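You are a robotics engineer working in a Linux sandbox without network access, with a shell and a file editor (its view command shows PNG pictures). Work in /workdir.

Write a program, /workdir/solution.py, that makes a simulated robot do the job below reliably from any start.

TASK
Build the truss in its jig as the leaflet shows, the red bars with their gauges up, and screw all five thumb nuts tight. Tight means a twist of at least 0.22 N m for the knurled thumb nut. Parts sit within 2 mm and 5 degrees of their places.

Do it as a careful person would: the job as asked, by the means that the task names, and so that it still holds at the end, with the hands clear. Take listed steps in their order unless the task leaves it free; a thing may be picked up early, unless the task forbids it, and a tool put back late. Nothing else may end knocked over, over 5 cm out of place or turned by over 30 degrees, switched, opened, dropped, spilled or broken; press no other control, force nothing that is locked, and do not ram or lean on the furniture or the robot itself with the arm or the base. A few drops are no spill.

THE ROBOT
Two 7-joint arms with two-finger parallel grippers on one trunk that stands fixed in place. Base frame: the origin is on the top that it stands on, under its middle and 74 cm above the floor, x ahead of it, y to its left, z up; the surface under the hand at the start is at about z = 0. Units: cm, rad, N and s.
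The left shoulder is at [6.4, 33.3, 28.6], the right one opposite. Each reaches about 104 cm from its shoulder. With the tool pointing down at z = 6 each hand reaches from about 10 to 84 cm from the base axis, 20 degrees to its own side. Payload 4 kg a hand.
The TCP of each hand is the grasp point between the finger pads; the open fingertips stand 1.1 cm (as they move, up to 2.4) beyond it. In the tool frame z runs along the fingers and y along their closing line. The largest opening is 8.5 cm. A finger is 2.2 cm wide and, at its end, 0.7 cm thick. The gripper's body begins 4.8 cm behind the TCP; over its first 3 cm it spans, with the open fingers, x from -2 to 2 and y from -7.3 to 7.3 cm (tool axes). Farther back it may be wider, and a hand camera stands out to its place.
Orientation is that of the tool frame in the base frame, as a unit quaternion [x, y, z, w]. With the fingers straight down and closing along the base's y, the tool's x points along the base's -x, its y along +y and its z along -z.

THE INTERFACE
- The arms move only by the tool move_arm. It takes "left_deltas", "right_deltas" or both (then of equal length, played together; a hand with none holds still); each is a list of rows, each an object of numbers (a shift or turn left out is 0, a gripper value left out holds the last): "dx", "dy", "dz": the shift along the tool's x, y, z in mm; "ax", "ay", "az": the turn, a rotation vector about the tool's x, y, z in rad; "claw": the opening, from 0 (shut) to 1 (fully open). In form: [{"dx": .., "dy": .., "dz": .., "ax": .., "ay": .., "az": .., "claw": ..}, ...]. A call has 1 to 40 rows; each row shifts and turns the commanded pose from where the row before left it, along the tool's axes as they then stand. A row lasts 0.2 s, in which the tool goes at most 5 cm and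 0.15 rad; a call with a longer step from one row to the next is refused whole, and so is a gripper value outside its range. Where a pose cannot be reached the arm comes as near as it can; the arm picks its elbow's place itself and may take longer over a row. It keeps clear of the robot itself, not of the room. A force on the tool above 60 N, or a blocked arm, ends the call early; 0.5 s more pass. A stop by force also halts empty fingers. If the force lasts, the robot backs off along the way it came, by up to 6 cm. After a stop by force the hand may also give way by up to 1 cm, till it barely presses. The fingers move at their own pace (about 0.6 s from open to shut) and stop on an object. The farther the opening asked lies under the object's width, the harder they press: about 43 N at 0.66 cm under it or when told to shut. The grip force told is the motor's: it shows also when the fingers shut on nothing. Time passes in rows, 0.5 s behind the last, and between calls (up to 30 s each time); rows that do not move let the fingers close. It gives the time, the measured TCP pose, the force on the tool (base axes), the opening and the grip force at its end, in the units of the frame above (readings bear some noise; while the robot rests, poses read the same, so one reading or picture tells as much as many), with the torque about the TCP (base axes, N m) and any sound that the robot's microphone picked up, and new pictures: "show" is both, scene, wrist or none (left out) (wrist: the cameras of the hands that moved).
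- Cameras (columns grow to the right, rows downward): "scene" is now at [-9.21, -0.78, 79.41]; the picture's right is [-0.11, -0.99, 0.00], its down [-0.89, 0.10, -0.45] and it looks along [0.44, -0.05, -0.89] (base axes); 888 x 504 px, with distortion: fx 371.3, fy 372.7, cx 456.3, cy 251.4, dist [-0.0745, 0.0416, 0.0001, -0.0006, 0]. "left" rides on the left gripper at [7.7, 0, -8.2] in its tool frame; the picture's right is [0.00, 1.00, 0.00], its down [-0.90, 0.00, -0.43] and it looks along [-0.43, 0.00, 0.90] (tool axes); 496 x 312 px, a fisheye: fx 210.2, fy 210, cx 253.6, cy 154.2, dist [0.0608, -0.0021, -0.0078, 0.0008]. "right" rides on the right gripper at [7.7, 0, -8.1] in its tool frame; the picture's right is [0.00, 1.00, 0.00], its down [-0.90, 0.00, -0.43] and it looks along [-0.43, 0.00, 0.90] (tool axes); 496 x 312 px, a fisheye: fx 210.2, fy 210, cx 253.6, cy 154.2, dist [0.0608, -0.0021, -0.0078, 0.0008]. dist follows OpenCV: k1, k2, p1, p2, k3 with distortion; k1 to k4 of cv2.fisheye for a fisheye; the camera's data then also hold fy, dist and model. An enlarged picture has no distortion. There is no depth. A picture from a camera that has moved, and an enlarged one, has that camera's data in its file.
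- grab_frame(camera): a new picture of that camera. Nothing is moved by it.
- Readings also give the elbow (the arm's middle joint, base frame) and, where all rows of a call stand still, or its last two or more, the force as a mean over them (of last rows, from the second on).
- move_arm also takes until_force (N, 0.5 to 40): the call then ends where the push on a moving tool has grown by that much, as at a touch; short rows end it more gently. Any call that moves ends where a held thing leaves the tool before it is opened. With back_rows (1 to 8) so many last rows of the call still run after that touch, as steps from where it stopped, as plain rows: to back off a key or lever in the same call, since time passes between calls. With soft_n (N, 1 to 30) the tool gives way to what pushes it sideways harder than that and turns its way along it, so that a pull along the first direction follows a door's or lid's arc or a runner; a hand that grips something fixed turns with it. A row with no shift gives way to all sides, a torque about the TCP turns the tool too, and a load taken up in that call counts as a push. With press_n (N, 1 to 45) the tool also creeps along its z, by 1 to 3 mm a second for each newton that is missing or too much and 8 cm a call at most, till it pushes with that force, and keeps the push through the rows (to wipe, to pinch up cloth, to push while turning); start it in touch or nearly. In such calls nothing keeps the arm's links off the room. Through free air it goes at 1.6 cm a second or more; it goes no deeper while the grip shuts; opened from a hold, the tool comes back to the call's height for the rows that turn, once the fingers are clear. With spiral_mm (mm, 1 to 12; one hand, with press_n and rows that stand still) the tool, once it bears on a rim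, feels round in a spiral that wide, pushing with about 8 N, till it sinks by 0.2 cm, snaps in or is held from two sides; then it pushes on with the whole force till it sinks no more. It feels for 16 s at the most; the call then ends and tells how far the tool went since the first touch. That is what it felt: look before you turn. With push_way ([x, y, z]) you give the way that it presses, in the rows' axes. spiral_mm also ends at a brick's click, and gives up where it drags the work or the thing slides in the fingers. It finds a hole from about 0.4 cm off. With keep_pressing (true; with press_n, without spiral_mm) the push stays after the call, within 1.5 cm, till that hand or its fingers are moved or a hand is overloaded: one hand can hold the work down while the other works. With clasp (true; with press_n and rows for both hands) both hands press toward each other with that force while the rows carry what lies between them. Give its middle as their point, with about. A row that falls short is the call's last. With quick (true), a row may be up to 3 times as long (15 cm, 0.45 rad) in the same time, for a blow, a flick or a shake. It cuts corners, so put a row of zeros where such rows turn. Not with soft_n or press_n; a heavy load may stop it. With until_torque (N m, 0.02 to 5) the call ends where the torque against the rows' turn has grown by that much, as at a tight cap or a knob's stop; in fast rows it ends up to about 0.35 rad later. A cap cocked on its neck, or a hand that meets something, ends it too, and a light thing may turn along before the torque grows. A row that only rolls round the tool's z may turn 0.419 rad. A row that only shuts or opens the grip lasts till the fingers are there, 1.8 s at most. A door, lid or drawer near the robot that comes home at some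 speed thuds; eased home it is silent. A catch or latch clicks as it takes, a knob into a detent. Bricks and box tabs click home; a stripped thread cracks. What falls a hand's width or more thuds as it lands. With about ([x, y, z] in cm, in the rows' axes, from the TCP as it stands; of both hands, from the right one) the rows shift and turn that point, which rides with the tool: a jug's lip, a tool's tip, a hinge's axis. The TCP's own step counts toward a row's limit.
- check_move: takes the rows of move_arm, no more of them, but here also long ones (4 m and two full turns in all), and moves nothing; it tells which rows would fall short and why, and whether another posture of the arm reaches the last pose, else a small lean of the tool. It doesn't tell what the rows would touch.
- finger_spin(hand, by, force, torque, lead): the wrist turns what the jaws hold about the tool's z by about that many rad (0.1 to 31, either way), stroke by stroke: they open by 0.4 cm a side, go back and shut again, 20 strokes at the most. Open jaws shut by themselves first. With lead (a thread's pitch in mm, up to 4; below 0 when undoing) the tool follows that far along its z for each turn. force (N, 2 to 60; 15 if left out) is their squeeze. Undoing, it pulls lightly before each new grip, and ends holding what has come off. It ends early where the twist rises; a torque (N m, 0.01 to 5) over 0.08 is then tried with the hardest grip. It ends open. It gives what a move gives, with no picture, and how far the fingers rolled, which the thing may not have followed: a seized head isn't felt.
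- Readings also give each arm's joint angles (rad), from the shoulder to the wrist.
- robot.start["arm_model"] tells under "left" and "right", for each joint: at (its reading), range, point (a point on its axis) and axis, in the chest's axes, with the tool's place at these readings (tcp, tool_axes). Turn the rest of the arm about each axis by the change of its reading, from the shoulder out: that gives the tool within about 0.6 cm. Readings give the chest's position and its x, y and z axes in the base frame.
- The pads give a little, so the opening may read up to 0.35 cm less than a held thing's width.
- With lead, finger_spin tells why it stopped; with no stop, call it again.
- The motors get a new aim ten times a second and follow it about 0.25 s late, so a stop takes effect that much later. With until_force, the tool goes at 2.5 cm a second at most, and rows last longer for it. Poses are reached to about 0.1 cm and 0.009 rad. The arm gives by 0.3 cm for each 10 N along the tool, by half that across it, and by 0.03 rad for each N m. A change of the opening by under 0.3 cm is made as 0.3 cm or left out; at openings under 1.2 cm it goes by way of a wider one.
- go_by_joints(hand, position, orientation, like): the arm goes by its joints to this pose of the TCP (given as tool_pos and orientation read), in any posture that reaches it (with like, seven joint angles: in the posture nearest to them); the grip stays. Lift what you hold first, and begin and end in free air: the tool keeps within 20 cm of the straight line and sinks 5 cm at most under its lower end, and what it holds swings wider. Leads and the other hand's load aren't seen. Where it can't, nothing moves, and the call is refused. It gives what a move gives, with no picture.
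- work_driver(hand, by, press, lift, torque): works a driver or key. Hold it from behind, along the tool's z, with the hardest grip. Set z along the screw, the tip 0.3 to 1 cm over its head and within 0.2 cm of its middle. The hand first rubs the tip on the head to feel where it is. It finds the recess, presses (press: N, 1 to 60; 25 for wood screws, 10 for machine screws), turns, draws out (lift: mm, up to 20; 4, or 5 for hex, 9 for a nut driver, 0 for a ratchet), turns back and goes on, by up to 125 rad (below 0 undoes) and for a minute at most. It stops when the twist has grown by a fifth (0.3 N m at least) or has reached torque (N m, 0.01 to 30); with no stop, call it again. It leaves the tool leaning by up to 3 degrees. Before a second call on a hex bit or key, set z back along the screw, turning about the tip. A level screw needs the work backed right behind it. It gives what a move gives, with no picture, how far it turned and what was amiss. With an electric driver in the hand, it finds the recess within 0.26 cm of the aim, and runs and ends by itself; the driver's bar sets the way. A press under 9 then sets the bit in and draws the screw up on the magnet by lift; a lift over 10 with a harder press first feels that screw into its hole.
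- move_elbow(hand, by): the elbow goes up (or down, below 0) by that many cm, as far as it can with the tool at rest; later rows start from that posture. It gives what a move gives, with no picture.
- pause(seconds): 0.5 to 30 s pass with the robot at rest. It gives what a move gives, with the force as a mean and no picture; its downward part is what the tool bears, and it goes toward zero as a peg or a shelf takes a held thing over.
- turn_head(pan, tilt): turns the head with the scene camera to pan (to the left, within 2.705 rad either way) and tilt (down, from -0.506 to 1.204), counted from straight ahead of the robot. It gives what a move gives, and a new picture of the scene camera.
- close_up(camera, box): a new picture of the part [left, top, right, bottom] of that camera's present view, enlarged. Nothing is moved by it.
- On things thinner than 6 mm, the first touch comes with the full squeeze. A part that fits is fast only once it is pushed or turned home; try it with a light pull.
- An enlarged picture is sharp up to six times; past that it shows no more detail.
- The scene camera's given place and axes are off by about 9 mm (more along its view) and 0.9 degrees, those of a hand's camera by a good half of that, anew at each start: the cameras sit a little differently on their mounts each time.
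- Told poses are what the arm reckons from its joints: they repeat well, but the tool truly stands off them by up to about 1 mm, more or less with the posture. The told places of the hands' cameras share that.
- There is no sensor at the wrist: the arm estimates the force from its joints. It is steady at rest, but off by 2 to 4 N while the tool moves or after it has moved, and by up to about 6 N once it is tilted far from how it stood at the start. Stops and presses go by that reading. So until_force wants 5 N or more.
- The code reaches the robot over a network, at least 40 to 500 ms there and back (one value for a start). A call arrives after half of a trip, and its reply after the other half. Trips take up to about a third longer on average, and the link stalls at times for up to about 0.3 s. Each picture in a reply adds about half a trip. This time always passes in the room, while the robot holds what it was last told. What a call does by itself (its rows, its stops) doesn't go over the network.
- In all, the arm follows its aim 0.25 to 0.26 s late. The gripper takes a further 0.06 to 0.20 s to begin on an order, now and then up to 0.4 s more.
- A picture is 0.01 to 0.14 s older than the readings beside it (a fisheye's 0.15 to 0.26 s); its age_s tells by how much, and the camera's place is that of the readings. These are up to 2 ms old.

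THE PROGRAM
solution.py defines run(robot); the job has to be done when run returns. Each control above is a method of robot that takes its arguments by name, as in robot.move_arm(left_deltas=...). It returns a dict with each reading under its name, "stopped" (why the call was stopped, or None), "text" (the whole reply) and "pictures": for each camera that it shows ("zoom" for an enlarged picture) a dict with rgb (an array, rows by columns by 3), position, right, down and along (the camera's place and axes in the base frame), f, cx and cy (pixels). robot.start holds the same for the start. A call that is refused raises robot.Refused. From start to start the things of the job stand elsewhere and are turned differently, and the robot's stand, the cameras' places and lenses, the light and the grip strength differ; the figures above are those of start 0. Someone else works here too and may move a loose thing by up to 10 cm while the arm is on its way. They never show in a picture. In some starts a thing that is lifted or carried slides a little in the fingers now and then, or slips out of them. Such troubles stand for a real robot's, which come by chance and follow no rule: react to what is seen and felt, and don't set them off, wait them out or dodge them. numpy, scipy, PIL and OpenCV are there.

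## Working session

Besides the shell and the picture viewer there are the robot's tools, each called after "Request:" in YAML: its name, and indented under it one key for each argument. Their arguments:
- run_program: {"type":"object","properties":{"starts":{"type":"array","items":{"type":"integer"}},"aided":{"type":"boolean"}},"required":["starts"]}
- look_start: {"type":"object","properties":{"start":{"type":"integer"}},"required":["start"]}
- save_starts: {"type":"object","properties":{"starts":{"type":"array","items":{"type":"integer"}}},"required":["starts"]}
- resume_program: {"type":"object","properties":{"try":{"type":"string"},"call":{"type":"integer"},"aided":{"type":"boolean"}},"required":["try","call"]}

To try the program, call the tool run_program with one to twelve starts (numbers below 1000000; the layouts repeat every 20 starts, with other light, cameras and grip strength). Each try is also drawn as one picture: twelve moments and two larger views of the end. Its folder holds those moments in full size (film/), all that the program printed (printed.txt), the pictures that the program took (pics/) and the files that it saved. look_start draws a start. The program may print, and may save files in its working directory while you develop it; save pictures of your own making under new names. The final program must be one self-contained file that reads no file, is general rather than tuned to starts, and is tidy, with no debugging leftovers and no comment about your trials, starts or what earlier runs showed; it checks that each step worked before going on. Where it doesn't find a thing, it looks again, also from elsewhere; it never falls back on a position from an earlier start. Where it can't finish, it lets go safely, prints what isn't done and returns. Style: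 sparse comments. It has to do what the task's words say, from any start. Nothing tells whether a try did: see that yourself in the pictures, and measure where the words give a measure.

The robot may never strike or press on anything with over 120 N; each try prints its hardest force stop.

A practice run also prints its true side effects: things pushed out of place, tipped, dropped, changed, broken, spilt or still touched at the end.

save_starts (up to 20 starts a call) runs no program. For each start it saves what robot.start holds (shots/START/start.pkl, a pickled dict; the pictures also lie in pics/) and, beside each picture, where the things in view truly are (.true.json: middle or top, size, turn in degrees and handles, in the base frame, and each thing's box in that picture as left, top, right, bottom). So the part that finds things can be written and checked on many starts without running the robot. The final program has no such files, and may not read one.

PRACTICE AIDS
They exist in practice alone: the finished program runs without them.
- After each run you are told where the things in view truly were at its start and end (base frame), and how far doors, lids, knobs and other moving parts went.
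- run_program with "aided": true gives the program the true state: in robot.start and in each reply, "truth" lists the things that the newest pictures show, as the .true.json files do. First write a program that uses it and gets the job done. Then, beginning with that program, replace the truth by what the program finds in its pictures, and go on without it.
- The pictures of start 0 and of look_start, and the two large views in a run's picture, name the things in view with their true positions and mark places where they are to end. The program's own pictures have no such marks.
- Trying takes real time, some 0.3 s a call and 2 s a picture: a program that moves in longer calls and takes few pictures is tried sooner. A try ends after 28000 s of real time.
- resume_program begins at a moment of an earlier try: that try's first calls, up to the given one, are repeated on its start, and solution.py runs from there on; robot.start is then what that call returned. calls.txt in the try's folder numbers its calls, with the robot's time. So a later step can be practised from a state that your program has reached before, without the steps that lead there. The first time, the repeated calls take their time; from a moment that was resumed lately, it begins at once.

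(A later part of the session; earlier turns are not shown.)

```bash
cd /workdir && cat src/b_vision.py
```

```text
# ---------------------------------------------------------------- seeing

def camera_pose(picture):
    pose = shift(*picture["position"])
    axes = np.array([picture["right"], picture["down"], picture["along"]]).T
    pose[:3, :3] = Rotation.from_matrix(axes).as_matrix()
    return pose


def sample(image, pixels):
    pixels = np.asarray(pixels, np.float32)
    if not len(pixels):
        return np.zeros((0,) + image.shape[2:])
    grid = pixels.reshape(len(pixels), -1, 2)
    values = cv2.remap(image, grid, None, cv2.INTER_LINEAR, borderMode=cv2.BORDER_REPLICATE)
    return values.reshape(pixels.shape[:-1] + image.shape[2:])


def correlate(image, kernel):
    return cv2.filter2D(image, -1, kernel, borderType=cv2.BORDER_CONSTANT)


def likeness(rgb, colour):
    r, g, b = np.moveaxis(np.log(rgb + 20.0), -1, 0)
    if colour == "white":
        return np.minimum(np.minimum(r, g), b)
    if colour == "black":
        return -g
    if colour == "blue":
        return np.minimum(b - r, 2 * (b - g))
    if colour == "red":
        return r - g - np.maximum(g - b, 0)
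    if colour == "green":
        return g - np.maximum(r, b)
    return np.minimum(r, g) - b - np.maximum(r - g - 0.35, 0)


class View:
    """An undistorted picture with the pose of its camera."""

    def __init__(self, picture, correction):
        self.rgb = cv2.GaussianBlur(picture["rgb"].astype(np.float32), (0, 0), 0.7)
        self.f = picture["f"]
        self.centre = np.array([picture["cx"], picture["cy"]]) - 0.5
        self.told = camera_pose(picture)
        self.pose = self.told @ correction
        self.tool = None
        self.clear = np.zeros(self.rgb.shape[:2], np.uint8)
        self.clear[3:-3, 3:-3] = 1
        self.tints = {}

    def tint(self, colour):
        if colour not in self.tints:
            self.tints[colour] = likeness(self.rgb, colour)
        return self.tints[colour]

    def local(self, points):
        return (points - self.pose[:3, 3]) @ self.pose[:3, :3]

    def project(self, points):
        local = self.local(points)
        return local[..., :2] / np.maximum(local[..., 2:], 0.3) * self.f + self.centre

    def on_plane(self, pixels, z):
        rays = np.c_[(np.atleast_2d(pixels) - self.centre) / self.f, np.ones(len(np.atleast_2d(pixels)))]
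        rays = rays @ self.pose[:3, :3].T
        return self.pose[:3, 3] + rays * (z - self.pose[2, 3]) / np.minimum(rays[:, 2:], -0.3)

    def without(self, solids):
        """The mask of what is seen past these convex solids."""
        clear = self.clear.copy()
        for solid in solids:
            hull = cv2.convexHull(np.clip(self.project(solid), -9999, 9999).round().astype(np.int32))
            cv2.fillConvexPoly(clear, hull, 0)
            cv2.polylines(clear, [hull], True, 0, 3)
        return clear


def solids_at(kind, pose):
    return [apply(pose, solid) for solid in kind.solids]


def facing_edges(view, kind, pose, by_colour=False):
    """The model edges that can be seen from the camera; by colour, a near side face counts with the part."""
    edges = kind.edges.copy()
    ray = apply(inv(pose), view.pose[:3, 3]) - edges[:, :3]
    ray /= ray[:, 2:]
    outer, facing = edges[:, 6] > 1, ray[:, 0] * edges[:, 4] - ray[:, 1] * edges[:, 3]
    feet = edges[outer & (facing > 0.2 / kind.face)] * (1, 1, 0, 1, 1, 1, 1)
    if by_colour and kind not in (PLATE, NESTED):
        edges[outer & (facing > 0), 2] *= 0.1 if kind in (JIG, HANGER) else 0.5
    if kind is NUT:
        slant = ray[:, :2] * (kind.height - kind.face)
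        behind_knob = outer & (norm(edges[:, :2] + slant) < KNOB + 0.08)
        on_flange = (edges[:, 6] < 0.3) & (facing < 0.08) & (norm(edges[:, :2] - slant) < FLANGE + 0.05)
        edges = edges[~behind_knob & ~on_flange]
    elif kind in (PLATE, NESTED):
        pin = ~outer & (edges[:, 2] == kind.face)
        edges = edges[(np.where(pin, -facing, facing) > -0.1 * norm(ray[:, :2])) | (outer & (kind is PLATE))]
    if kind in (HANGER, NUT) and not by_colour:
        edges = np.vstack([edges, feet])
    return moved_edges(pose, edges)


def trace_edges(view, edges, colour, reach):
    """Looks across each model edge for the nearest strong step: of the part's colour, or with none of any."""
    pixels = view.project(edges[:, :3])
    along = view.project(edges[:, :3] + 0.01 * edges[:, 3:6]) - pixels
    along /= norm(along)[:, None] + 1e-12
    inward = along[:, ::-1] * [1, -1]
    steps = np.arange(-np.ceil(reach) - 1.5, np.ceil(reach) + 2, 0.5)
    grid = (pixels[:, None, None] + steps[:, None, None] * inward[:, None, None]
            + np.array([-1.2, 0, 1.2])[:, None] * along[:, None, None])
    if colour:
        profile = sample(view.tint(colour), grid).mean(2)
        slope = (profile[:, 2:] - profile[:, :-2]) / 0.025
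    else:
        profile = sample(view.rgb, grid).mean(2)
        slope = norm(profile[:, 2:] - profile[:, :-2]) / np.minimum(1.5 + 0.04 * profile.mean((1, 2)), 5)[:, None]
    before, here, after, steps = slope[:, :-2], slope[:, 1:-1], slope[:, 2:], steps[2:-2]
    peak = (here >= before) & (here > after) & (here > 1) & (here > 0.25 * here.max(1, keepdims=True))
    merit = peak * np.sqrt(np.abs(here)) * np.exp(-(steps / reach) ** 2)
    best = np.arange(len(edges)), merit.argmax(1)
    bend = np.minimum(before[best] - 2 * here[best] + after[best], -1e-6)
    found = merit[best] > 0
    offset = np.where(found, steps[best[1]] + 0.25 * (before[best] - after[best]) / bend, 0)
    return pixels + inward * offset[:, None], inward, found


@dataclass
class Fit:
    pose: np.ndarray
    support: float = 0.0    # share of the visible model edges that the picture bears out
    seen: float = 0.0       # share of the model edges that are visible
    matches: tuple = None   # model points, their pixels, edge normals


FREE = (1.5, 1.5, 1.5, 0.3, 0.3, 0.3)
STEADY = (0.4, 0.4, 0.08, 0.006, 0.006, 0.02)


def fit_pose(view, kind, guess, slack=FREE, search=0.5, clear=None, frame=None, start=None):
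    """Fits a model's edges to the picture. slack is the doubt about the guess, in the axes of frame."""
    clear = view.clear if clear is None else clear
    frame = guess @ shift(z=kind.face) if frame is None else frame
    stiffness = np.diag(1 / np.square(slack))
    pose = guess if start is None else start
    scale = view.f / max(view.local(frame[:3, 3])[2], 5.0)
    reach = max(search * scale, 3.0)
    stages = []
    while reach > 2.9:
        stages.append((kind.colour, reach))
        reach *= 0.65
    for colour, reach in stages + [(None, 2.5), (None, 2.0)]:
        edges = facing_edges(view, kind, pose, colour)
        size = edges[:, 6] * view.f / np.maximum(view.local(edges[:, :3])[:, 2], 1.0)
        edges = edges[(size > max(1.5 * reach, 3.5)) | (edges[:, 6] > 1)]
        visible = sample(clear, view.project(edges[:, :3])) > 0
        if visible.sum() < 10:
            if colour:
                continue
            return Fit(pose)
        targets, normals, found = trace_edges(view, edges[visible], colour, reach)
        model = apply(inv(pose), edges[visible, :3])
        for spread in (reach / 2, reach / 3, reach / 4):
            points = apply(pose, model)
            local = view.local(points)
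            error = ((view.project(points) - targets) * normals).sum(1)
            slope = np.c_[normals, -(normals * local[:, :2]).sum(1) / local[:, 2]] * view.f / local[:, 2:]
            slope = slope @ view.pose[:3, :3].T @ frame[:3, :3]
            moved = inv(frame) @ pose @ inv(guess) @ frame
            jacobian = np.c_[slope, np.cross(apply(inv(frame), points) - moved[:3, 3], slope)]
            weight = found / (1 + (error / spread) ** 2) ** 2 / (reach / 2.5) ** 2
            step = -np.linalg.solve(jacobian.T * weight @ jacobian + stiffness,
                                    jacobian.T @ (weight * error) + stiffness @ np.r_[moved[:3, 3], rotvec(moved)])
            moved[:3, :3] = turn(*step[3:])[:3, :3] @ moved[:3, :3]
            moved[:3, 3] += step[:3]
            pose = frame @ moved @ inv(frame) @ guess
    good = found & (np.abs(error) < max(0.9, 0.03 * scale))
    return Fit(pose, good.mean(), visible.mean(), (model[good], targets[good], normals[good]))


def likely_places(view, kind, base, most):
    """Level poses on the plane z = base at which a patch of the kind's colour and outline shows."""
    cell, rim = (0.5, 2.0) if kind is JIG else (0.2, 0.6)
    z, eye = base + kind.face, view.pose[:3, 3]
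    rows, columns = view.clear.shape
    corners = view.on_plane([[0, 0], [columns, 0], [0, rows], [columns, rows]], z)[:, :2]
    sight = (3.0 if kind is JIG else 1.2) * eye[2]
    low = np.max([corners.min(0), eye[:2] - sight, (0, -70)], 0)
    high = np.min([corners.max(0), eye[:2] + sight, (65, 70)], 0)
    if (high - low).min() < 5:
        return []
    xs, ys = np.meshgrid(np.arange(low[0], high[0], cell), np.arange(low[1], high[1], cell))
    pixels = view.project(np.dstack([xs, ys, np.full(xs.shape, z)]))
    valid = sample(view.clear, pixels).astype(np.float32)
    plan = sample(cv2.GaussianBlur(view.rgb, (0, 0), 0.3 * cell * view.f / eye[2]), pixels)
    tint = likeness(plan, kind.colour)
    tint = (tint - np.median(tint)) * valid
    across, down = (cv2.Sobel(np.log(plan + 20), -1, *order, scale=1 / 8) for order in ((1, 0), (0, 1)))
    weight = valid / ((across ** 2 + down ** 2).sum(2) + 0.002)
    grain = (across ** 2 - down ** 2).sum(2) * weight, (2 * across * down).sum(2) * weight

    half = int((norm(kind.outline).max() + rim) / cell) + 1
    disc = cv2.getStructuringElement(cv2.MORPH_ELLIPSE, (2 * round(rim / cell) + 1,) * 2)
    border = kind.edges[kind.edges[:, 6] > 1]
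    best, best_angle = np.zeros(xs.shape, np.float32), np.zeros(xs.shape)
    spacing = {PLATE: 0.175, HANGER: 0.2, NUT: 1.0}.get(kind, 0.0785)
    for angle in np.arange(0, 2 * PI / max(kind.symmetry, 2), spacing):
        inside = np.zeros((2 * half + 1,) * 2, np.float32)
        outline = kind.outline @ turn(z=angle)[:2, :2].T / cell + half
        cv2.fillConvexPoly(inside, (outline * 16).round().astype(np.int32), 1, shift=4)
        around = cv2.dilate(inside, disc) - inside
        score = np.minimum(1.5 * correlate(tint, inside / inside.sum() - around / around.sum()), 0.5)
        edges = moved_edges(turn(z=angle), border)
        at, twice = (edges[:, 1::-1] / cell + half).round().astype(int), 2 * np.arctan2(edges[:, 4], edges[:, 3])
        for field, values in zip(grain, (np.cos(twice), np.sin(twice))):
            kernel = np.zeros_like(inside)
            np.add.at(kernel, tuple(at.T), -values / len(edges))
            score += correlate(field, kernel)
        better = score > best
        best[better], best_angle[better] = score[better], angle
    places = []
    while len(places) < most and best.max() > (0.3 if kind is JIG else 0.85):
        at = np.unravel_index(best.argmax(), best.shape)
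        places.append(shift(xs[at], ys[at], base) @ turn(z=best_angle[at]))
        outline = (kind.outline @ places[-1][:2, :2].T / cell + at[::-1]).round().astype(np.int32)
        cv2.fillConvexPoly(best, outline, 0)
        cv2.polylines(best, [outline], True, 0, 7)
    return places


def find_jig(view, hint=None):
    middle = shift(*JIG.outline.mean(0))

    def guesses():
        if hint is not None:
            yield hint
        for place in likely_places(view, JIG, 0.0, 3):
            yield from (place, place @ middle @ turn(z=PI) @ inv(middle))

    best = Fit(hint)
    for guess in guesses():
        fit = fit_pose(view, JIG, guess, (2, 2, 2, 0.03, 0.03, 0.1), 2.0, frame=guess @ middle)
        if fit.support > best.support and fit.seen > 0.4:
            best = fit
        if best.support > 0.85:
            break
    return best if best.support > 0.42 else None


def has_colour(view, kind, pose, share):
    """Whether the face has the kind's colour, and stands out by it along this share of its border."""
    border = moved_edges(pose, kind.edges[kind.edges[:, 6] > 1])
    if kind in BARS:
        border = border[norm(border[:, :3] - pose[:3, 3]) < 4.6]
    inward = np.cross(pose[:3, 2], border[:, 3:6])
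    inner, outer = (view.project(border[:, :3] + depth * inward) for depth in (0.25, -0.6))
    visible = sample(view.clear, inner) > 0
    if visible.sum() < 8:
        return False
    face, ground = (sample(view.rgb, pixels[visible]) for pixels in (inner, outer))
    tint = likeness(face, kind.colour)
    if kind.colour == "white" and np.ptp(np.log(np.median(face, 0) + 20)) > 0.2:
        return False
    least = {"white": 4.7, "blue": 0.3, "red": 0.35, "green": 0.27, "yellow": 0.18}[kind.colour]
    stands_out = np.mean(tint - likeness(ground, kind.colour) > 0.08)
    return np.median(tint) > least and stands_out >= share


def best_fit(view, kind, guess, starts, **options):
    """Fits from one start after another till a fit is beyond doubt."""
    best = Fit(guess)
    for start in starts:
        fit = fit_pose(view, kind, start if guess is None else guess, start=start, **options)
        if fit.support > best.support + 0.01 and fit.seen > (0.06 if kind is JIG else 0.3):
            best = fit
        if best.support > 0.92:
            break
    return best


def fit_expected(view, kind, guess, firm, loose, starts, **options):
    """Keeps the fit close to the guess, unless the picture speaks clearly for another pose."""
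    other = best_fit(view, kind, guess, starts, slack=loose, search=0.4, **options)
    close = best_fit(view, kind, guess, [guess, other.pose], slack=firm, search=0.12, **options)
    close.other = other.other = other  #DEV
    return close if close.support > other.support - 0.1 else other


def fit_loose(view, kind, place):
    face = shift(z=kind.face)
    starts = [place, place @ turn(z=PI)] if kind is HANGER else [place]
    tips = [(0, 0.12), (0, -0.12), (0, 0.25), (0, -0.25)] if kind in BARS else ring(0.28, 6)
    starts += [start @ face @ turn(*tip) @ inv(face) for tip in tips for start in starts]
    fit = best_fit(view, kind, None, starts, slack=(1.5, 1.5, 1.0, 0.04 if kind in BARS else 0.3, 0.3, 0.3), search=0.6)
    return fit if fit.support > 0.7 and has_colour(view, kind, fit.pose, 0.65 if kind in BARS else 0.4) else None


def find_parts(view, kind):
    base = 1.6 if kind.height < 1 else 0.8
    fits = (fit_loose(view, kind, place) for place in likely_places(view, kind, base, kind.count + 2))
    least = 0.7 if kind in (HANGER, NUT) else 0.84
    return [fit for fit in fits if fit and fit.support > least and fit.seen > 0.7 and -1.2 < fit.pose[2, 3] < 5.5]


def calibrate(views, fits, known=None):
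    """Finds how a camera really sits, from a known jig or, along with the jig, from views at several rolls."""
    def unpack(p):
        return shift(*p[:3]) @ turn(*p[3:6]), shift(p[6], p[7]) @ turn(z=p[8]) if known is None else known

    def errors(p):
        correction, jig = unpack(p)
        parts = [p[:3] / 1.0, p[3:6] / 0.02]
        for view, (model, targets, normals) in zip(views, (fit.matches for fit in fits)):
            view.pose = view.told @ correction
            parts.append(((view.project(apply(jig, model)) - targets) * normals).sum(1))
        return np.concatenate(parts)

    start = np.r_[np.zeros(6), fits[0].pose[:2, 3], heading(fits[0].pose)][:9 if known is None else 6]
    rough = least_squares(errors, start, x_scale="jac")
    fine = least_squares(errors, rough.x, x_scale="jac", loss="soft_l1", f_scale=0.5)
    return unpack(fine.x)
```

```bash
cd /workdir && cat src/c_arm.py
```

```text
# ---------------------------------------------------------------- moving

class Trouble(Exception):
    """A step did not go as meant."""


WRIST = 30.95               # from the wrist's centre to the TCP
NEAR_BOX = (138, 40, 370, 272)
WIDE_BOX = (74, 4, 434, 244)


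class Arm:
    def __init__(self, robot, name):
        self.robot, self.name = robot, name
        self.side = 1 if name == "left" else -1
        joints = np.array(robot.start["arm_model"][name]["point"]) + robot.start["chest position"]
        self.shoulder = np.r_[joints[0, :2], joints[1, 2]]
        self.correction = np.eye(4)
        self.note(robot.start)
        self.aim = self.tool
        self.mount = None

    def note(self, reply):
        self.reply = reply
        self.tool = shift(*self.reading("tool_pos"))
        self.tool[:3, :3] = Rotation.from_quat(self.reading("orientation")).as_matrix()
        self.gap = self.reading("finger_gap")

    def reading(self, what):
        return self.reply[f"{self.name}_{what}"]

    def look(self, box=NEAR_BOX):
        picture = self.robot.close_up(camera=self.name, box=list(box))["pictures"]["zoom"]
        view = View(picture, self.correction)
        if self.mount is None:
            self.note(self.robot.pause(seconds=0.5))
            self.mount = inv(self.tool) @ view.told
        view.tool = view.told @ inv(self.mount)
        view.clear = view.without(apply(view.tool, solid) for solid in hand_solids(self.gap))
        keep(view, self)  #DEV
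        return view

    def polar(self, pose):
        """Wrist radius and bearing round the shoulder, TCP height, roll from the bearing, and lean."""
        wrist = pose[:3, 3] - WRIST * pose[:3, 2] - self.shoulder
        bearing = np.arctan2(wrist[1], wrist[0])
        upright = turn(z=-bearing) @ pose @ DOWN
        roll = heading(upright)
        return np.r_[norm(wrist[:2]), bearing, pose[2, 3], roll, rotvec(upright @ turn(z=-roll))[:2]]

    def from_polar(self, radius, bearing, z, roll, lean_x=0.0, lean_y=0.0):
        pose = turn(z=bearing) @ turn(lean_x, lean_y) @ turn(z=roll) @ DOWN
        pose[:2, 3] = self.shoulder[:2] + radius * np.array([np.cos(bearing), np.sin(bearing)]) + WRIST * pose[:2, 2]
        pose[2, 3] = z
        return pose

    def stretch(self, pose):
        return norm(pose[:3, 3] - WRIST * pose[:3, 2] - self.shoulder)

    def route(self, goals, height, start=None):
        """Up to the height, across by way of the goals but wide of the shoulder, and down to the last."""
        stops = np.array([self.polar(pose) for pose in [self.aim if start is None else start, *goals]])
        stops[:, 2] = np.maximum(stops[:, 2], height)
        if start is None and abs(stops[0, 3]) > 2.3 and stops[0, 3] * self.side * self.reading("joint angles")[6] > 0:
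            stops[0, 3] -= 2 * PI * np.sign(stops[0, 3])
        path = []
        for a, b in zip(stops, stops[1:]):
            first, last = a[0] * np.exp(1j * a[1]), b[0] * np.exp(1j * b[1])
            legs = int(max(abs(b[1] - a[1]) / 0.3, abs(b[3] - a[3]) / 0.7, norm(b[4:] - a[4:]) / 0.2)) + 1
            for share in np.linspace(0, 1, legs + 1):
                wrist = first + (last - first) * share
                radius = max(abs(wrist), min(a[0], b[0], 28.0))
                path.append(self.from_polar(radius, np.angle(wrist), *(a + (b - a) * share)[2:]))
        return path + [goals[-1]]

    def rows(self, path, step, swing):
        rows, here = [], self.aim
        for goal in path:
            travel, spin = goal[:3, 3] - here[:3, 3], rotvec(inv(here) @ goal)
            count = int(np.ceil(max(norm(travel) / step, norm(spin) / swing) - 1e-4))
            for i in range(count):
                axes = (here @ turn(*spin * i / count))[:3, :3]
                values = np.r_[10 * travel @ axes, spin] / count
                rows.append(dict(zip(("dx", "dy", "dz", "ax", "ay", "az"), values.tolist())))
            here = goal
        return rows

    def can_follow(self, path):
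        rows = self.rows(path, 100.0, 1.5)
        try:
            return not rows or "short" not in self.robot.check_move(**{f"{self.name}_deltas": rows})["text"]
        except self.robot.Refused:
            return False

    def send(self, rows, **options):
        for first in range(0, len(rows), 40):
            self.note(self.robot.move_arm(**{f"{self.name}_deltas": rows[first:first + 40]}, **options))
            if self.reply["stopped"] or "short" in self.reply["text"]: log('   stop', (self.reply["stopped"] or '').split(';')[0].replace('the force on the tool changed by as much as was asked', 'touch'), [l for l in self.reply["text"].splitlines() if 'short' in l])  #DEV
            if self.reply["stopped"]:
                break
        return self.reply["stopped"]

    def follow(self, path, step=4.0, swing=0.145, gap=None, rest=0, **options):
        """Moves through the poses; returns why it stopped early, or None."""
        rows = self.rows(path, step, swing) + [{} for _ in range(rest)] or [{}]
        if gap is not None:
            rows[0]["claw"] = gap / OPENING
        stopped = self.send(rows, **options)
        self.aim = path[-1].copy()
        if apart(self.aim, self.tool) > 0.6 or norm(rotvec(inv(self.aim) @ self.tool)) > 0.04:
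            self.aim = self.tool
            return stopped or "out of reach"
        if stopped or abs(self.aim[2, 3] - self.tool[2, 3]) > 0.6 + 0.04 * options.get("until_force", 0):
            self.aim[2, 3] = self.tool[2, 3]
            return stopped or "out of reach"
        if rest:
            drift = inv(self.aim) @ self.tool
            self.aim = self.aim @ shift(*0.4 * drift[:3, 3]) @ turn(*0.3 * rotvec(drift))
        return None

    def go(self, path, **options):
        stopped = self.follow(path, **options)
        if stopped:
            raise Trouble(f"the {self.name} arm stopped: {stopped}")

    def grip(self, gap):
        self.send([{"claw": float(np.clip(gap / OPENING, 0, 1))}])

    def home(self):
        return self.from_polar(33.0, 0.8 * self.side, 30.0, 0.0)

    def unwind(self):
        """Takes the plain elbow-up posture, high above the table."""
        radius, bearing, _, roll = self.polar(self.aim)[:4]
        self.follow([shift(z=max(0.0, 14 - self.aim[2, 3])) @ self.aim,
                     self.from_polar(min(radius, 36.0), bearing, 36.0, roll)])
        for outward in (0.4, 0.0, 0.8, -0.4):
            goal = self.from_polar(36.0, outward * self.side, 36.0, 0.0)
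            try:
                self.note(self.robot.go_by_joints(
                    hand=self.name, position=goal[:3, 3].tolist(),
                    orientation=Rotation.from_matrix(goal[:3, :3]).as_quat().tolist(),
                    like=[-outward, 0.12, 0.0, 1.56, 0.0, 1.46, 0.0]))
            except self.robot.Refused:
                continue
            self.aim = self.tool if self.reply["stopped"] else goal
            return
```

```bash
cd /workdir && sed -n 1,340p src/d_job.py
```

```text
# ---------------------------------------------------------------- the job

CARRY = 9.0                 # height of the TCP over the work
LOOK = 5.5                  # how far above a grasp the hand takes its close look
PITCH = 0.1
STROKE = 1.5 * PI
TIGHT = 0.4                 # N m
JIG_VIEWS = [(-1.8, 0, 4.4, 22), (-0.9, 9, 3, 13), (0.0, 0, 9, 20), (0.9, -9, 3, 13), (1.8, 0, 1, 16)]   # roll, x, y, z


@dataclass(eq=False)
class Seat:
    kind: Kind
    pose: np.ndarray        # in the jig's frame
    nodes: tuple = ()       # the plates that carry it
    filled: bool = False
    tight: bool = False


@dataclass(eq=False)
class Part:
    kind: Kind
    pose: np.ndarray
    support: float
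    clutter: np.ndarray     # spots nearby that fingers should keep off


def leaflet():
    seats = [Seat(PLATE, shift(*node, BOARD_TOP)) for node in NODES]
    for kind, pairs in ((CHORD, [(0, 1), (1, 2), (3, 4)]), (PLAIN, [(3, 1), (4, 2)]), (GAUGED, [(0, 3), (1, 4)])):
        for a, b in pairs:
            dx, dy = NODES[b] - NODES[a]
            seats.append(Seat(kind, shift(*(NODES[a] + NODES[b]) / 2, PLATE_TOP) @ turn(z=np.arctan2(dy, dx)), (a, b)))
    seats.append(Seat(HANGER, shift(0, -3.27, PLATE_TOP) @ turn(z=PI / 2), (1,)))
    return seats + [Seat(NUT, shift(*node, BAR_TOP), (i,)) for i, node in enumerate(NODES)]


SPARE_SPOTS = [Seat(NUT, shift(x, y, BOARD_TOP)) for x, y in [(13.6, 11.6), (-13.6, 11.6)]]


def seen_part(view, kind, fit):
    spots = np.vstack([ring(radius, 24, *fit.pose[:2, 3]) for radius in (2.9, 3.6, 4.3)])
    spots = np.c_[spots, np.full(len(spots), fit.pose[2, 3] + 0.7)]
    red, green, blue = np.log(sample(view.rgb, view.project(spots)) + 20).T
    cloth = (np.maximum(red, blue) - green > 0.25) & (sample(view.clear, view.project(spots)) > 0)
    return Part(kind, fit.pose, fit.support, spots[cloth])


def misfit(kind, pose, target):
    """How far any point of the part's outline is from its place: sideways, and in height."""
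    offsets = apply(kind.like(pose, target), prism(kind.outline, 0, 0)) - apply(target, prism(kind.outline, 0, 0))
    return norm(offsets[:, :2]).max(), np.abs(offsets[:, 2]).max()


def open_gap(kind):
    return kind.width + 1.6


class Job:
    def __init__(self, robot):
        self.robot = robot
        self.arms = [Arm(robot, "left"), Arm(robot, "right")]
        self.seats = leaflet()
        self.loose = []
        self.jig = None
        self.back = 0.0         # the leaflet's foot stands behind this x
        self.lens = robot.start["pictures"]["scene"]
        self.scene_correction = np.eye(4)
        self.held = None        # arm, kind, pose in the tool, where it came from

    # ------------------------------------------------------------ planning

    def strain(self, arm, tool):
        """How ill a tool pose suits the arm and the room; infinite where it cannot be."""
        stretch = arm.stretch(tool)
        if not 24.9 < stretch < 71.5:
            return np.inf
        corners = apply(tool, HAND_CORNERS)
        room = min(corners[:, 2].min() - 4.0, norm(corners[:, :2] - (1, 0)).min() - 5.0,
                   (0.87 * (self.back - corners[:, 0]) + 0.5 * corners[:, 2] + 99 * (corners[:, 2] > 29)).min(),
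                   *(norm(corners[:, :2] - other.shoulder[:2]).min() - 6.0 for other in self.arms))
        roll, sideways, inward = arm.polar(tool)[3:]
        if room < 0 or abs(roll) > 2.7:
            return np.inf
        excess = np.maximum([2 - room, 27 - stretch, stretch - 62, abs(roll) - 2.0, inward], 0)
        return excess @ (0.4, 0.15, 0.06, 1.0, 1.5) + 0.06 * abs(roll) + 0.5 * abs(sideways)

    def hover(self, goal, seat):
        """From here the camera sees both what the hand holds and where it belongs."""
        ahead = goal[:2, 0] / norm(goal[:2, 0])
        lead = max(((self.jig @ self.seats[node].pose - goal)[:2, 3] @ ahead for node in seat.nodes), default=0.0)
        return shift(*min(lead - 2.5, -0.5) * ahead, max(CARRY - goal[2, 3], 3.0)) @ goal

    def placings(self, arm, seat, hold):
        """The part's poses at the seat, best first, each with its cost."""
        options = []
        for k in range(seat.kind.symmetry):
            place = self.jig @ seat.pose @ turn(z=2 * PI * k / seat.kind.symmetry)
            goal = place @ inv(hold)
            tools = [goal, self.hover(goal, seat)]
            if seat.kind is NUT and seat.nodes:
                tools += [place @ turn(z=-angle) @ inv(hold) for angle in (0.8, 1.6, 2.4)]
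            options.append((2 * np.mean([self.strain(arm, tool) for tool in tools]), place))
        return sorted(options, key=lambda option: option[0])

    def crowding(self, part, tool):
        """How near the open fingers would come to other things."""
        things = [apply(other.pose, other.kind.edges[:, :3]) for other in self.loose
                  if other is not part and apart(other.pose, part.pose) < 12]
        things += [apply(self.jig @ seat.pose, seat.kind.edges[:, :3]) for seat in self.seats if seat.filled]
        points = apply(inv(tool), np.vstack(things + [part.clutter]))
        points = np.abs(points[points[:, 2] < fingertip(part.kind.width), :2])
        outside = np.maximum(points - (1.1, open_gap(part.kind) / 2 + 0.8), 0)
        return np.maximum(0.6 - norm(outside[points[:, 1] > part.kind.width / 2]), 0).max(initial=0.0)

    def pickings(self, part, seat):
        """Ways to take the part so that it can be put in the seat, best first."""
        options = []
        for arm in self.arms:
            for grasp, lean in grasps(part.kind):
                tool = part.pose @ grasp
                cost = self.strain(arm, tool) + self.strain(arm, shift(z=LOOK) @ tool)
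                if cost == np.inf:
                    continue
                cost += 2.5 * lean + 0.4 * (lean > 0) + 6 * self.crowding(part, tool) + 1.5 * abs(tool[2, 1])
                cost += 1.0 if part.kind is NUT and lean else self.placings(arm, seat, inv(grasp))[0][0]
                cost += 0.004 * apart(arm.aim, tool) + 0.03 * norm(rotvec(inv(arm.aim) @ tool))
                if cost < np.inf:
                    options.append((cost, arm, grasp))
        options.sort(key=lambda option: option[0])
        log('  options', len(options), [(round(c, 2), a.name, round(PI - tilt(g), 2)) for c, a, g in options[:3]])  #DEV
        return [option[1:] for option in options]

    def way(self, arm, goal, then=(), height=CARRY):
        """A clear path to the goal from which the arm can go on through the further poses, or None."""
        for other in self.arms:
            if other is not arm:
                self.park(other)
        middle = arm.from_polar(40.0, -0.9 * arm.side, 12.0, 0.0)
        for goals, level in (([goal], height), ([goal], height + 7), ([middle, goal], height)):
            path = arm.route(goals, level)
            if all(self.clear_of_leaflet(pose) for pose in path[1:-1]) and arm.can_follow(path + list(then)):
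                return path
        log('  no way', arm.name, goal[:3, 3], arm.polar(goal))  #DEV
        return None

    def clear_of_leaflet(self, tool):
        x, _, z = apply(tool, HAND_CORNERS).T
        return ((x < self.back + 0.577 * z) | (z > 29)).all()

    def park(self, arm):
        home = arm.home()
        if apart(arm.aim, home) > 3 and arm.follow(arm.route([home], 16.0)):
            arm.unwind()
            arm.follow(arm.route([home], 16.0))

    def straighten(self, arm):
        joints = arm.reading("joint angles")
        if abs(joints[2]) > 1.3 or abs(joints[4]) > 1.3:
            log('  straighten', joints)  #DEV
            arm.unwind()

    # ------------------------------------------------------------ finding

    def scene_view(self, offset, width):
        box = np.array([offset - width / 2, 0.04 - 0.28 * width, offset + width / 2, 0.04 + 0.28 * width])
        box = box * self.lens["f"] + [self.lens["cx"], self.lens["cy"]] * 2
        picture = self.robot.close_up(camera="scene", box=box.round().astype(int).tolist())["pictures"]["zoom"]
        view = View(picture, self.scene_correction)
        keep(view, None)  #DEV
        return view

    def set_jig(self, pose):
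        self.jig = shift(*pose[:2, 3]) @ turn(z=heading(pose))
        self.back = max(self.back, solids_at(JIG, self.jig)[0][:, 0].max() + 0.5)

    def overlook(self, arm, roll, x=0.0, y=4.4, height=20.0):
        spot = apply(self.jig, [x, y, height])
        bearing = np.arctan2(*(spot - arm.shoulder)[1::-1])
        goal = shift(*spot) @ turn(z=bearing + roll) @ shift(x=-3.5) @ DOWN
        radius, *rest = arm.polar(goal)
        path = self.way(arm, arm.from_polar(np.clip(radius, 26, 62), *rest))
        if path is None:
            return None
        arm.go(path, rest=2)
        return arm.look(WIDE_BOX)

    def spot_jig(self):
        for width in (1.1, 0.75, 1.6):
            fit = find_jig(self.scene_view(0.0, width))
            if fit:
                return self.set_jig(fit.pose)
        for arm in self.arms:
            for view in self.sweep(arm):
                fit = find_jig(view)
                if fit:
                    return self.set_jig(fit.pose)
        raise Trouble("the jig is not to be seen")

    def calibrate_hand(self, arm):
        views, fits = [], []
        for roll, *spot in 3 * JIG_VIEWS:
            view = self.overlook(arm, roll * arm.side, *spot)
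            fit = view and find_jig(view, self.jig)
            if not fit or fit.support < 0.7:
                continue
            if misfit(JIG, fit.pose, self.jig)[0] > 4.0:
                views, fits = [], []
            self.set_jig(fit.pose)
            views, fits = views[-4:] + [view], fits[-4:] + [fit]
            if len(views) == len(JIG_VIEWS):
                correction, jig = calibrate(views, fits)
                checks = [fit_pose(view, JIG, jig, STEADY) for view in views]
                log('cal', arm.name, correction[:3, 3], rotvec(correction), jig[:2, 3], round(heading(jig), 4), [(round(c.support, 2), round(misfit(JIG, c.pose, jig)[0], 2)) for c in checks])  #DEV
                if all(check.support > 0.7 and misfit(JIG, check.pose, jig)[0] < 0.4 for check in checks):
                    arm.correction = correction
                    return self.set_jig(jig)
        raise Trouble(f"the {arm.name} hand's camera does not make out the jig")

    def prepare(self):
        for arm in self.arms:
            arm.unwind()
        self.robot.turn_head(pan=0.0, tilt=1.1)
        self.spot_jig()
        for arm in self.arms[::-1]:
            self.calibrate_hand(arm)
        self.park(self.arms[0])
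        view = self.scene_view(-apply(self.jig, [0, 4.4, 0])[1] / 88, 0.7)
        fit = find_jig(view, self.jig)
        if fit and misfit(JIG, fit.pose, self.jig)[0] < 6:
            self.scene_correction = calibrate([view], [fit], self.jig)[0]
        log('scene cal', fit and fit.support, self.scene_correction[:3, 3])  #DEV
        self.survey(KINDS)

    def is_built_in(self, part):
        return any(seat.filled and seat.kind is part.kind and apart(self.jig @ seat.pose, part.pose) < 1.5
                   for seat in self.seats)

    def take_stock(self, view, kinds):
        for kind in kinds:
            for fit in find_parts(view, kind):
                part = seen_part(view, kind, fit)
                known = [other for other in self.loose if other.kind is kind and apart(other.pose, part.pose) < 2]
                if not self.is_built_in(part) and not known:
                    self.loose.append(part)
                    log('  found', kind.name, part.pose[:3, 3], round(tilt(part.pose), 2), round(fit.support, 2))  #DEV
                    if fit.support > 0.86:
                        self.back = max(self.back, solids_at(kind, part.pose)[0][:, 0].max())

    def survey(self, kinds):
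        for arm in self.arms:
            self.park(arm)
        self.loose = [part for part in self.loose if part.kind not in kinds]
        for offset in (-0.32, 0.32):
            self.take_stock(self.scene_view(offset, 0.9), kinds)

    def sweep(self, arm):
        """Hand camera views of the table round the arm's foot."""
        for radius, outward in ((29, 1.0), (29, 0.4), (40, 0.3), (29, -0.3), (29, -0.9), (42, -0.8)):
            path = self.way(arm, arm.from_polar(radius, outward * arm.side, 21.0, 0.0))
            if path:
                arm.go(path, gap=OPENING, rest=2)
                yield arm.look(WIDE_BOX)

    def candidates(self, kind):
        def of_kind():
            return [part for part in self.loose if part.kind is kind]

        if not of_kind():
            self.survey([kind])
        for arm in self.arms if kind in (PLATE, HANGER) else self.arms[::-1]:
            views = self.sweep(arm)
            while not of_kind() and (view := next(views, None)):
                self.take_stock(view, [kind])
        on_jig = lambda part: cv2.pointPolygonTest(
            JIG.outline.astype(np.float32), (inv(self.jig) @ part.pose)[:2, 3].tolist(), False) > 0
        return sorted(of_kind(), key=lambda part: (not on_jig(part), part.support < 0.87, apart(part.pose, self.jig)))

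    def built(self, but=()):
        return [solid for seat in self.seats if seat.filled and seat not in but
                for solid in solids_at(seat.kind, self.jig @ seat.pose)]

    def locate(self, view, seat, hidden):
        """Where the seat is in this close view, going by the jig and by the plates that carry it."""
        def near_part(solids):
            clear = view.without(solids + hidden)
            clear[int(0.72 * len(clear)):] = 0
            return clear

        starts = [shift(x, y) @ self.jig for x, y in [(0, 0), *ring(0.25, 6)]]
        fit = best_fit(view, JIG, self.jig, starts, slack=STEADY, search=0.25, clear=near_part(self.built()),
                       frame=self.jig @ seat.pose)
        log('   jig', round(fit.support, 2), round(fit.seen, 2), (fit.pose @ seat.pose - self.jig @ seat.pose)[:3, 3], rotvec(inv(self.jig) @ fit.pose))  #DEV
        if fit.support < 0.55 or misfit(JIG, fit.pose, self.jig)[0] > 0.6:
            return None
        places = []
        for node in seat.nodes:
            nest = self.seats[node].pose
            plate = fit_pose(view, NESTED, fit.pose @ nest, (0.1, 0.1, 0.02, 0.003, 0.003, 0.03), 0.15,
                             near_part(self.built(self.seats[:5])))
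            log('   plate', node, round(plate.support, 2), round(plate.seen, 2), (inv(fit.pose @ nest) @ plate.pose)[:3, 3], round(heading(inv(fit.pose @ nest) @ plate.pose), 3))  #DEV
            places.append((plate.pose @ inv(nest) if plate.support > 0.65 and plate.seen > 0.4 else fit.pose) @ seat.pose)
        if len(places) < 2:
            return places[0] if places else fit.pose @ seat.pose
        a, b = (apply(inv(fit.pose) @ place, [x, 0, 0]) for place, x in zip(places, (-5, 5)))
        return fit.pose @ shift(*(a + b) / 2) @ turn(z=np.arctan2(b[1] - a[1], b[0] - a[0]))

    def refind_jig(self, arm):
        for roll in (0.0, 1.2, -1.2):
            view = self.overlook(arm, roll)
            fit = view and find_jig(view, self.jig)
            if fit:
                log('  jig again', fit.support, fit.pose[:3, 3] - self.jig[:3, 3])  #DEV
                return self.set_jig(fit.pose)
        raise Trouble("the jig is not where it was")

    def measure_hold(self, view):
        """Measures how the part sits in the fingers."""
        arm, kind, hold, origin = self.held
        guess = view.tool @ hold
        frame = view.tool @ shift(z=hold[2, 3] - kind.face)
        slides = [shift(), shift(x=0.7), shift(x=-0.7), shift(z=0.5), *(turn(y=y) for y in (0.15, -0.15, 0.35, -0.35))]
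        fit = fit_expected(view, kind, guess, (0.15, 0.1, 0.15, 0.005, 0.004, 0.02), (0.6, 0.1, 0.4, 0.01, 0.2, 0.02),
                           [frame @ slide @ inv(frame) @ guess for slide in slides], frame=frame)
        log('   hold', round(fit.support, 2), round(fit.seen, 2), (inv(view.tool) @ fit.pose - hold)[:3, 3], rotvec(inv(view.tool) @ fit.pose @ inv(hold)), 'gap', arm.gap, 'free', round(fit.other.support, 2), rotvec(inv(view.tool) @ fit.other.pose @ inv(hold))[1].round(3))  #DEV
        if fit.support < 0.5 or arm.gap < kind.width - 0.5:
            raise Trouble(f"the {kind.name} is not in the fingers as it was")
        hold = inv(view.tool) @ kind.like(fit.pose, guess)
        self.held = arm, kind, hold, origin
        return hold

    # ------------------------------------------------------------ handling

    def approach(self, part, seat):
        for arm, grasp in self.pickings(part, seat)[:8]:
            self.straighten(arm)
            path = self.way(arm, shift(z=LOOK) @ part.pose @ grasp, [part.pose @ grasp])
            if path:
```

```bash
cd /workdir && sed -n 340,650p src/d_job.py
```

```text
            if path:
                arm.go(path, gap=open_gap(part.kind), rest=2)
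                return arm, grasp
        self.loose.remove(part)
        raise Trouble(f"a {part.kind.name} lies out of reach")

    def look_again(self, arm, part):
        kind = part.kind
        self.loose.remove(part)
        view = arm.look()
        fit = fit_loose(view, kind, part.pose)
        fits = [fit] if fit and fit.support > 0.88 else find_parts(view, kind)
        if not fits:
            view = arm.look(WIDE_BOX)
            fits = find_parts(view, kind)
        parts = [found for found in (seen_part(view, kind, fit) for fit in fits) if not self.is_built_in(found)]
        if not parts:
            raise Trouble(f"a {kind.name} is not where it was seen")
        found = min(parts, key=lambda found: apart(found.pose, part.pose))
        found.pose = kind.like(found.pose, part.pose)
        log('   look', round(found.support, 2), found.pose[:3, 3], (found.pose - part.pose)[:3, 3], rotvec(inv(part.pose) @ found.pose), round(tilt(found.pose), 3))  #DEV
        if tilt(found.pose) < 0.045:
            found.pose = fit_pose(view, kind, levelled(found.pose), (0.3, 0.3, 0.3, 0.002, 0.002, 0.05), 0.12).pose
            log('   level', found.pose[:3, 3])  #DEV
        self.loose = [other for other in self.loose if other.kind is not kind or apart(other.pose, found.pose) > 2]
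        self.loose.append(found)
        return found

    def reach_for(self, seat):
        """Brings an open hand over a part for the seat."""
        parts = self.candidates(seat.kind)
        if not parts:
            raise Trouble(f"no {seat.kind.name} is to be found")
        part = parts[0]
        for _ in range(4):
            arm, grasp = self.approach(part, seat)
            planned, part = part.pose @ grasp, self.look_again(arm, part)
            goal = part.pose @ grasp
            if apart(goal, planned) < 2 and norm(rotvec(inv(planned) @ goal)) < 0.2 and arm.stretch(goal) > 24.6:
                return arm, part, grasp
        raise Trouble(f"a {seat.kind.name} does not keep its place")

    def take(self, arm, part, grasp):
        kind, goal = part.kind, part.pose @ grasp
        arm.go([part.pose @ shift(z=2.8) @ grasp])
        if arm.follow([goal], step=0.45, until_force=9):
            if arm.tool[2, 3] - goal[2, 3] > 0.35:
                raise Trouble(f"the fingers met something beside a {kind.name}")
            arm.follow([shift(z=0.12) @ arm.aim])
        arm.grip(kind.width - 0.9)
        self.loose.remove(part)
        log('  grip', arm.name, arm.gap, arm.reading('gripper_force'), (inv(goal) @ arm.tool)[:3, 3], arm.reading('force'), arm.reading('joint angles'))  #DEV
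        if not -0.45 < arm.gap - kind.width < 0.3:
            raise Trouble(f"the fingers did not close on a {kind.name}")
        self.held = arm, kind, inv(grasp), part.pose

    def lower(self, arm, goal, lead_in, force):
        """Lines up just over the goal and goes down till the part bears."""
        arm.go([shift(z=lead_in + 1.3) @ goal, shift(z=lead_in + 0.3) @ goal], step=0.5, rest=2, until_force=12)
        log('   pre', (arm.tool - goal)[:3, 3], rotvec(inv(goal) @ arm.tool))  #DEV
        arm.follow([shift(z=lead_in + 0.1) @ goal, shift(z=-0.025 * force) @ goal], step=0.13, until_force=force)
        log('   low', (arm.tool - goal)[:3, 3], rotvec(inv(goal) @ arm.tool), arm.reading('force'), arm.reading('joint angles'))  #DEV

    def let_go(self):
        arm, kind = self.held[:2]
        arm.grip(kind.width + 1.1)
        self.held = None
        arm.follow([shift(z=2.2) @ arm.aim], step=1.2)

    def put_back(self):
        arm, kind, hold, origin = self.held
        goal = origin @ inv(hold)
        path = self.way(arm, shift(z=2.5) @ goal)
        if not path or arm.follow(path):
            goal = shift(z=2.0 - arm.aim[2, 3]) @ arm.aim
        arm.follow([goal], step=0.3, until_force=7)
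        self.let_go()

    def bring_over(self, seat):
        """Takes the held part to just above the seat and sights both."""
        arm, kind = self.held[:2]
        for _ in range(3):
            hold = self.held[2]
            for cost, place in self.placings(arm, seat, hold)[:4]:
                path = cost < np.inf and self.way(arm, self.hover(place @ inv(hold), seat), [place @ inv(hold)])
                if path:
                    break
            else:
                raise Trouble(f"the {kind.name} cannot be brought to its place in this grip")
            arm.go(path, step=3.0, rest=2)
            view = arm.look()
            hold = self.measure_hold(view)
            target = self.locate(view, seat, solids_at(kind, view.tool @ hold))
            if target is not None:
                return kind.like(target, place)
            self.refind_jig(arm)
        raise Trouble("the jig cannot be made out")

    def sight(self, view, seat, lift=0.0):
        """The pose and height over its place of the part in the seat, or None if it does not sit square there."""
        kind = seat.kind
        target = self.locate(view, seat, solids_at(kind, shift(z=lift) @ self.jig @ seat.pose))
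        if target is None:
            return None
        guess, cant = shift(z=lift) @ target, 0.28 / kind.outline.max()
        perches = [shift(z=0.28) @ turn(*tip) for tip in ring(cant, 4)] + [shift(z=0.5), shift(z=-0.3)]
        fit = fit_expected(view, NESTED if kind is PLATE else kind, guess,
                           (0.15, 0.15, 0.3 if kind is NUT else 0.03, 0.003, 0.003, 0.03),
                           (0.3, 0.3, 0.3, 0.02 if kind in BARS else 0.08, 0.08, 0.08),
                           [guess] + [guess @ perch for perch in perches])
        sideways, upward = misfit(kind, fit.pose, target)
        log('   sight', round(fit.support, 2), round(fit.seen, 2), round(sideways, 2), round(upward, 2), (fit.pose - target)[:3, 3], round(tilt(fit.pose), 3), 'free', round(fit.other.support, 2), round(misfit(kind, fit.other.pose, target)[1], 2))  #DEV
        square = tilt(fit.pose) < 0.15 if kind is NUT else upward < 0.3
        if fit.support < 0.55 or sideways > 0.28 or not square or not has_colour(view, kind, fit.pose, 0.0):
            return None
        return levelled(fit.pose), (fit.pose - target)[2, 3]

    def note_loose(self, kind, pose):
        self.loose.append(Part(kind, pose, 1.0, np.zeros((0, 3))))

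    def insert(self, seat):
        arm, kind = self.held[:2]
        for nudge in (0.0, 0.0, 0.12, -0.12):
            target = self.bring_over(seat)
            goal = target @ inv(self.held[2]) @ shift(x=nudge)
            self.lower(arm, goal, 0.56, 20)
            height = arm.tool[2, 3] - goal[2, 3]
            if 0.2 < height < 0.45:
                view = arm.look()
                height = misfit(kind, view.tool @ self.measure_hold(view), target)[1]
            log('   height', round(height, 2))  #DEV
            if height < 0.28:
                break
            arm.go([shift(z=2.0) @ arm.aim], step=0.5)
        else:
            raise Trouble(f"the {kind.name} does not go in")
        arm.follow([shift(z=arm.tool[2, 3] + 0.05 - arm.aim[2, 3]) @ arm.aim])
        self.let_go()
        for rise in (0.0, 2.0):
            arm.follow([shift(z=rise) @ self.hover(goal, seat)], gap=OPENING * 0.8, rest=2)
            if self.sight(arm, seat):
                seat.filled = True
                return
        log('TROUBLE not seated')  #DEV
        self.note_loose(kind, target)

    def stage_nut(self):
        """Sets a nut that was taken aslant down where it can be taken upright."""
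        arm, _, hold, _ = self.held
        spots = [spot for spot in SPARE_SPOTS
                 if all(apart(part.pose, self.jig @ spot.pose) > 5.5 for part in self.loose)] or SPARE_SPOTS
        spot = min(spots, key=lambda spot: self.placings(arm, spot, hold)[0][0]
                   + self.placings(arm, spot, DOWN @ shift(z=-3))[0][0] + 0.02 * apart(self.jig @ spot.pose, arm.aim))
        target = self.bring_over(spot)
        self.lower(arm, target @ inv(self.held[2]), 0.1, 7)
        self.let_go()
        self.note_loose(NUT, target)

    def start_nut(self, seat):
        """Sets the nut on its stud and gives it half a turn. It may catch at once, so it is never lifted again."""
        arm = self.held[0]
        target = self.bring_over(seat)
        hold = self.held[2]
        if PI - tilt(hold) > 0.075:
            return self.stage_nut()
        target = target @ shift(*getattr(self, 'off', (0, 0)))  #DEV
        self.lower(arm, target @ inv(hold), STUD_TOP - BAR_TOP, 10)
        height = (arm.tool @ hold - target)[2, 3]
        log('   nut height', round(height, 2))  #DEV
        turns = [target @ shift(z=height - 0.15 - PITCH * angle / (2 * PI)) @ turn(z=-angle) @ inv(hold)
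                 for angle in np.arange(1, 23) * 0.14]
        arm.follow(list(takewhile(lambda tool: self.strain(arm, tool) < np.inf, turns)) or turns[:1], until_torque=0.25)
        log('   started', (arm.tool @ hold - target)[:3, 3], arm.reading('force'))  #DEV
        self.let_go()
        sighting = self.sight_nut(arm, seat, shift(z=height) @ target)
        if sighting:
            self.screw_home(arm, seat, *sighting)
        else:
            log('TROUBLE nut not on')  #DEV
            self.note_loose(NUT, shift(z=height) @ target)

    def over_nut(self, arm, nut, roll):
        bearing = np.arctan2(*(nut[:3, 3] - arm.shoulder)[1::-1])
        return shift(*nut[:3, 3]) @ shift(z=0.65 + fingertip(NUT.width)) @ turn(z=bearing + roll) @ DOWN

    def sight_nut(self, arm, seat, nut):
        rolls = sorted(np.arange(-2.4, 2.5, 0.4), key=lambda roll: abs(roll - arm.polar(arm.aim)[3]))
        views = (self.hover(self.over_nut(arm, nut, roll), seat) for roll in rolls)
        arm.go(arm.route([next((pose for pose in views if self.strain(arm, pose) < 2), arm.aim)], 0.0), gap=5.0, rest=2)
        return self.sight(arm, seat, nut[2, 3] - BAR_TOP)

    def stroke_range(self, arm, nut):
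        """The longest run of rolls, high to low, that the hand can sweep over the nut."""
        for length in np.arange(STROKE, 1.0, -PI / 4):
            for middle in sorted(np.arange(-1.8, 1.9, 0.3), key=abs):
                rolls = middle + np.linspace(length / 2, -length / 2, round(length / (PI / 8)) + 1)
                tools = [self.over_nut(arm, nut, roll) for roll in rolls]
                if all(self.strain(arm, tool) < np.inf for tool in tools):
                    path = arm.route([shift(z=2.2) @ tools[0]], 0.0)
                    if arm.can_follow(path + tools[::2]):
                        arm.go(path, gap=4.0)
                        return rolls
        raise Trouble("the hand cannot turn over a nut")

    def run_down(self, arm, nut, height):
        """Turns the nut stroke by stroke till it bears."""
        rolls = self.stroke_range(arm, nut)
        if arm.follow([self.over_nut(arm, nut, rolls[0])], step=0.45, until_force=10):
            raise Trouble("the fingers met something beside a nut")
        sunk, strokes = 0.0, int((height + 0.25) / PITCH * 2 * PI / np.ptp(rolls)) + 1
        for _ in range(strokes):
            feed = float(np.clip(height - sunk, 0, PITCH * np.ptp(rolls) / (2 * PI)))
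            sunk += feed
            arm.grip(2.3)
            stopped = arm.send([{"az": PI / 8, "dz": 10 * feed / (len(rolls) - 1)} for _ in rolls[1:]], until_torque=0.2)
            log('   stroke', (arm.tool - self.over_nut(arm, nut, 0))[:3, 3], round(arm.polar(arm.tool)[3], 2), arm.gap, arm.reading('gripper_force'), arm.reading('force'), arm.reading('joint angles'))  #DEV
            if stopped:
                break
            if arm.send([{"claw": 3.6 / OPENING}] + [{"az": -PI / 8} for _ in rolls[1:]]):
                break
        arm.grip(3.8)
        arm.aim = arm.tool
        return shift(z=-sunk) @ nut, rolls.mean()

    def screw_home(self, arm, seat, nut, height):
        seat.filled = True
        for _ in range(3):
            nut, roll = self.run_down(arm, nut, height)
            arm.follow([self.over_nut(arm, nut, angle) for angle in np.linspace(arm.polar(arm.aim)[3], roll, 4)])
            arm.note(self.robot.finger_spin(hand=arm.name, by=1.5, force=30, torque=TIGHT, lead=10 * PITCH))
            tight = "torque asked" in arm.reply["text"]
            log('   spin', arm.reply['stopped'], arm.reply['text'][:200].replace('\n', '|'))  #DEV
            arm.aim = arm.tool
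            arm.grip(4.2)
            arm.follow([shift(z=2.2) @ arm.aim], step=1.2)
            nut, height = self.sight_nut(arm, seat, nut) or (nut, nut[2, 3] - BAR_TOP)
            if tight and height < 0.2:
                seat.tight = True
                return
        raise Trouble("a nut does not come tight")

    def fill(self, seat):
        arm, part, grasp = self.reach_for(seat)
        if apart(part.pose, self.jig @ seat.pose) < 0.8:
            sighting = self.sight(arm, seat, part.pose[2, 3] - BAR_TOP if seat.kind is NUT else 0.0)
            if sighting:
                seat.filled = True
                return self.screw_home(arm, seat, *sighting) if seat.kind is NUT else None
        self.take(arm, part, grasp)
        if seat.kind is not NUT:
            self.insert(seat)
        elif PI - tilt(grasp) > 0.075:
            self.stage_nut()
        else:
            self.start_nut(seat)

    def stand_back(self):
        """Puts down what is held and takes both hands off the work."""
        if self.held and self.held[0].gap > self.held[1].width - 0.5:
            self.put_back()
        self.held = None
        for arm in self.arms:
            if arm.aim[2, 3] < CARRY - 1:
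                arm.grip(max(arm.gap + 0.8, 2.0))
                arm.follow([shift(z=CARRY - arm.aim[2, 3]) @ arm.aim], step=1.2)

    def build(self):
        self.prepare()
        for seat in self.seats:
            if seat.filled: continue  #DEV
            for _ in range(8):
                log('seat', self.seats.index(seat), seat.kind.name)  #DEV
                dump(self)  #DEV
                try:
                    self.fill(seat)
                except (Trouble, self.robot.Refused) as trouble:
                    print(f"Trying again: {trouble}.")
                    log('TROUBLE', trouble)  #DEV
                    self.stand_back()
                    self.survey([seat.kind])
                if seat.filled:
                    break
            else:
                raise Trouble(f"a {seat.kind.name} could not be fitted")

    def report(self):
        missing = [f"a {seat.kind.name} is not {'tight' if seat.filled else 'in its place'}" for seat in self.seats
                   if not (seat.tight if seat.kind is NUT else seat.filled)]
        print(f"Not done: {len(missing)} {missing[0]}." if missing else "The truss is built and its five nuts are tight.")


def run(robot):
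    robot = Spy(robot)  #DEV
    job = Job(robot)
    try:
        job.build()
    except (Trouble, robot.Refused) as trouble:
        print(f"Giving up: {trouble}.")
    finally:
        job.stand_back()
        for arm in job.arms:
            job.park(arm)
        job.report()
```

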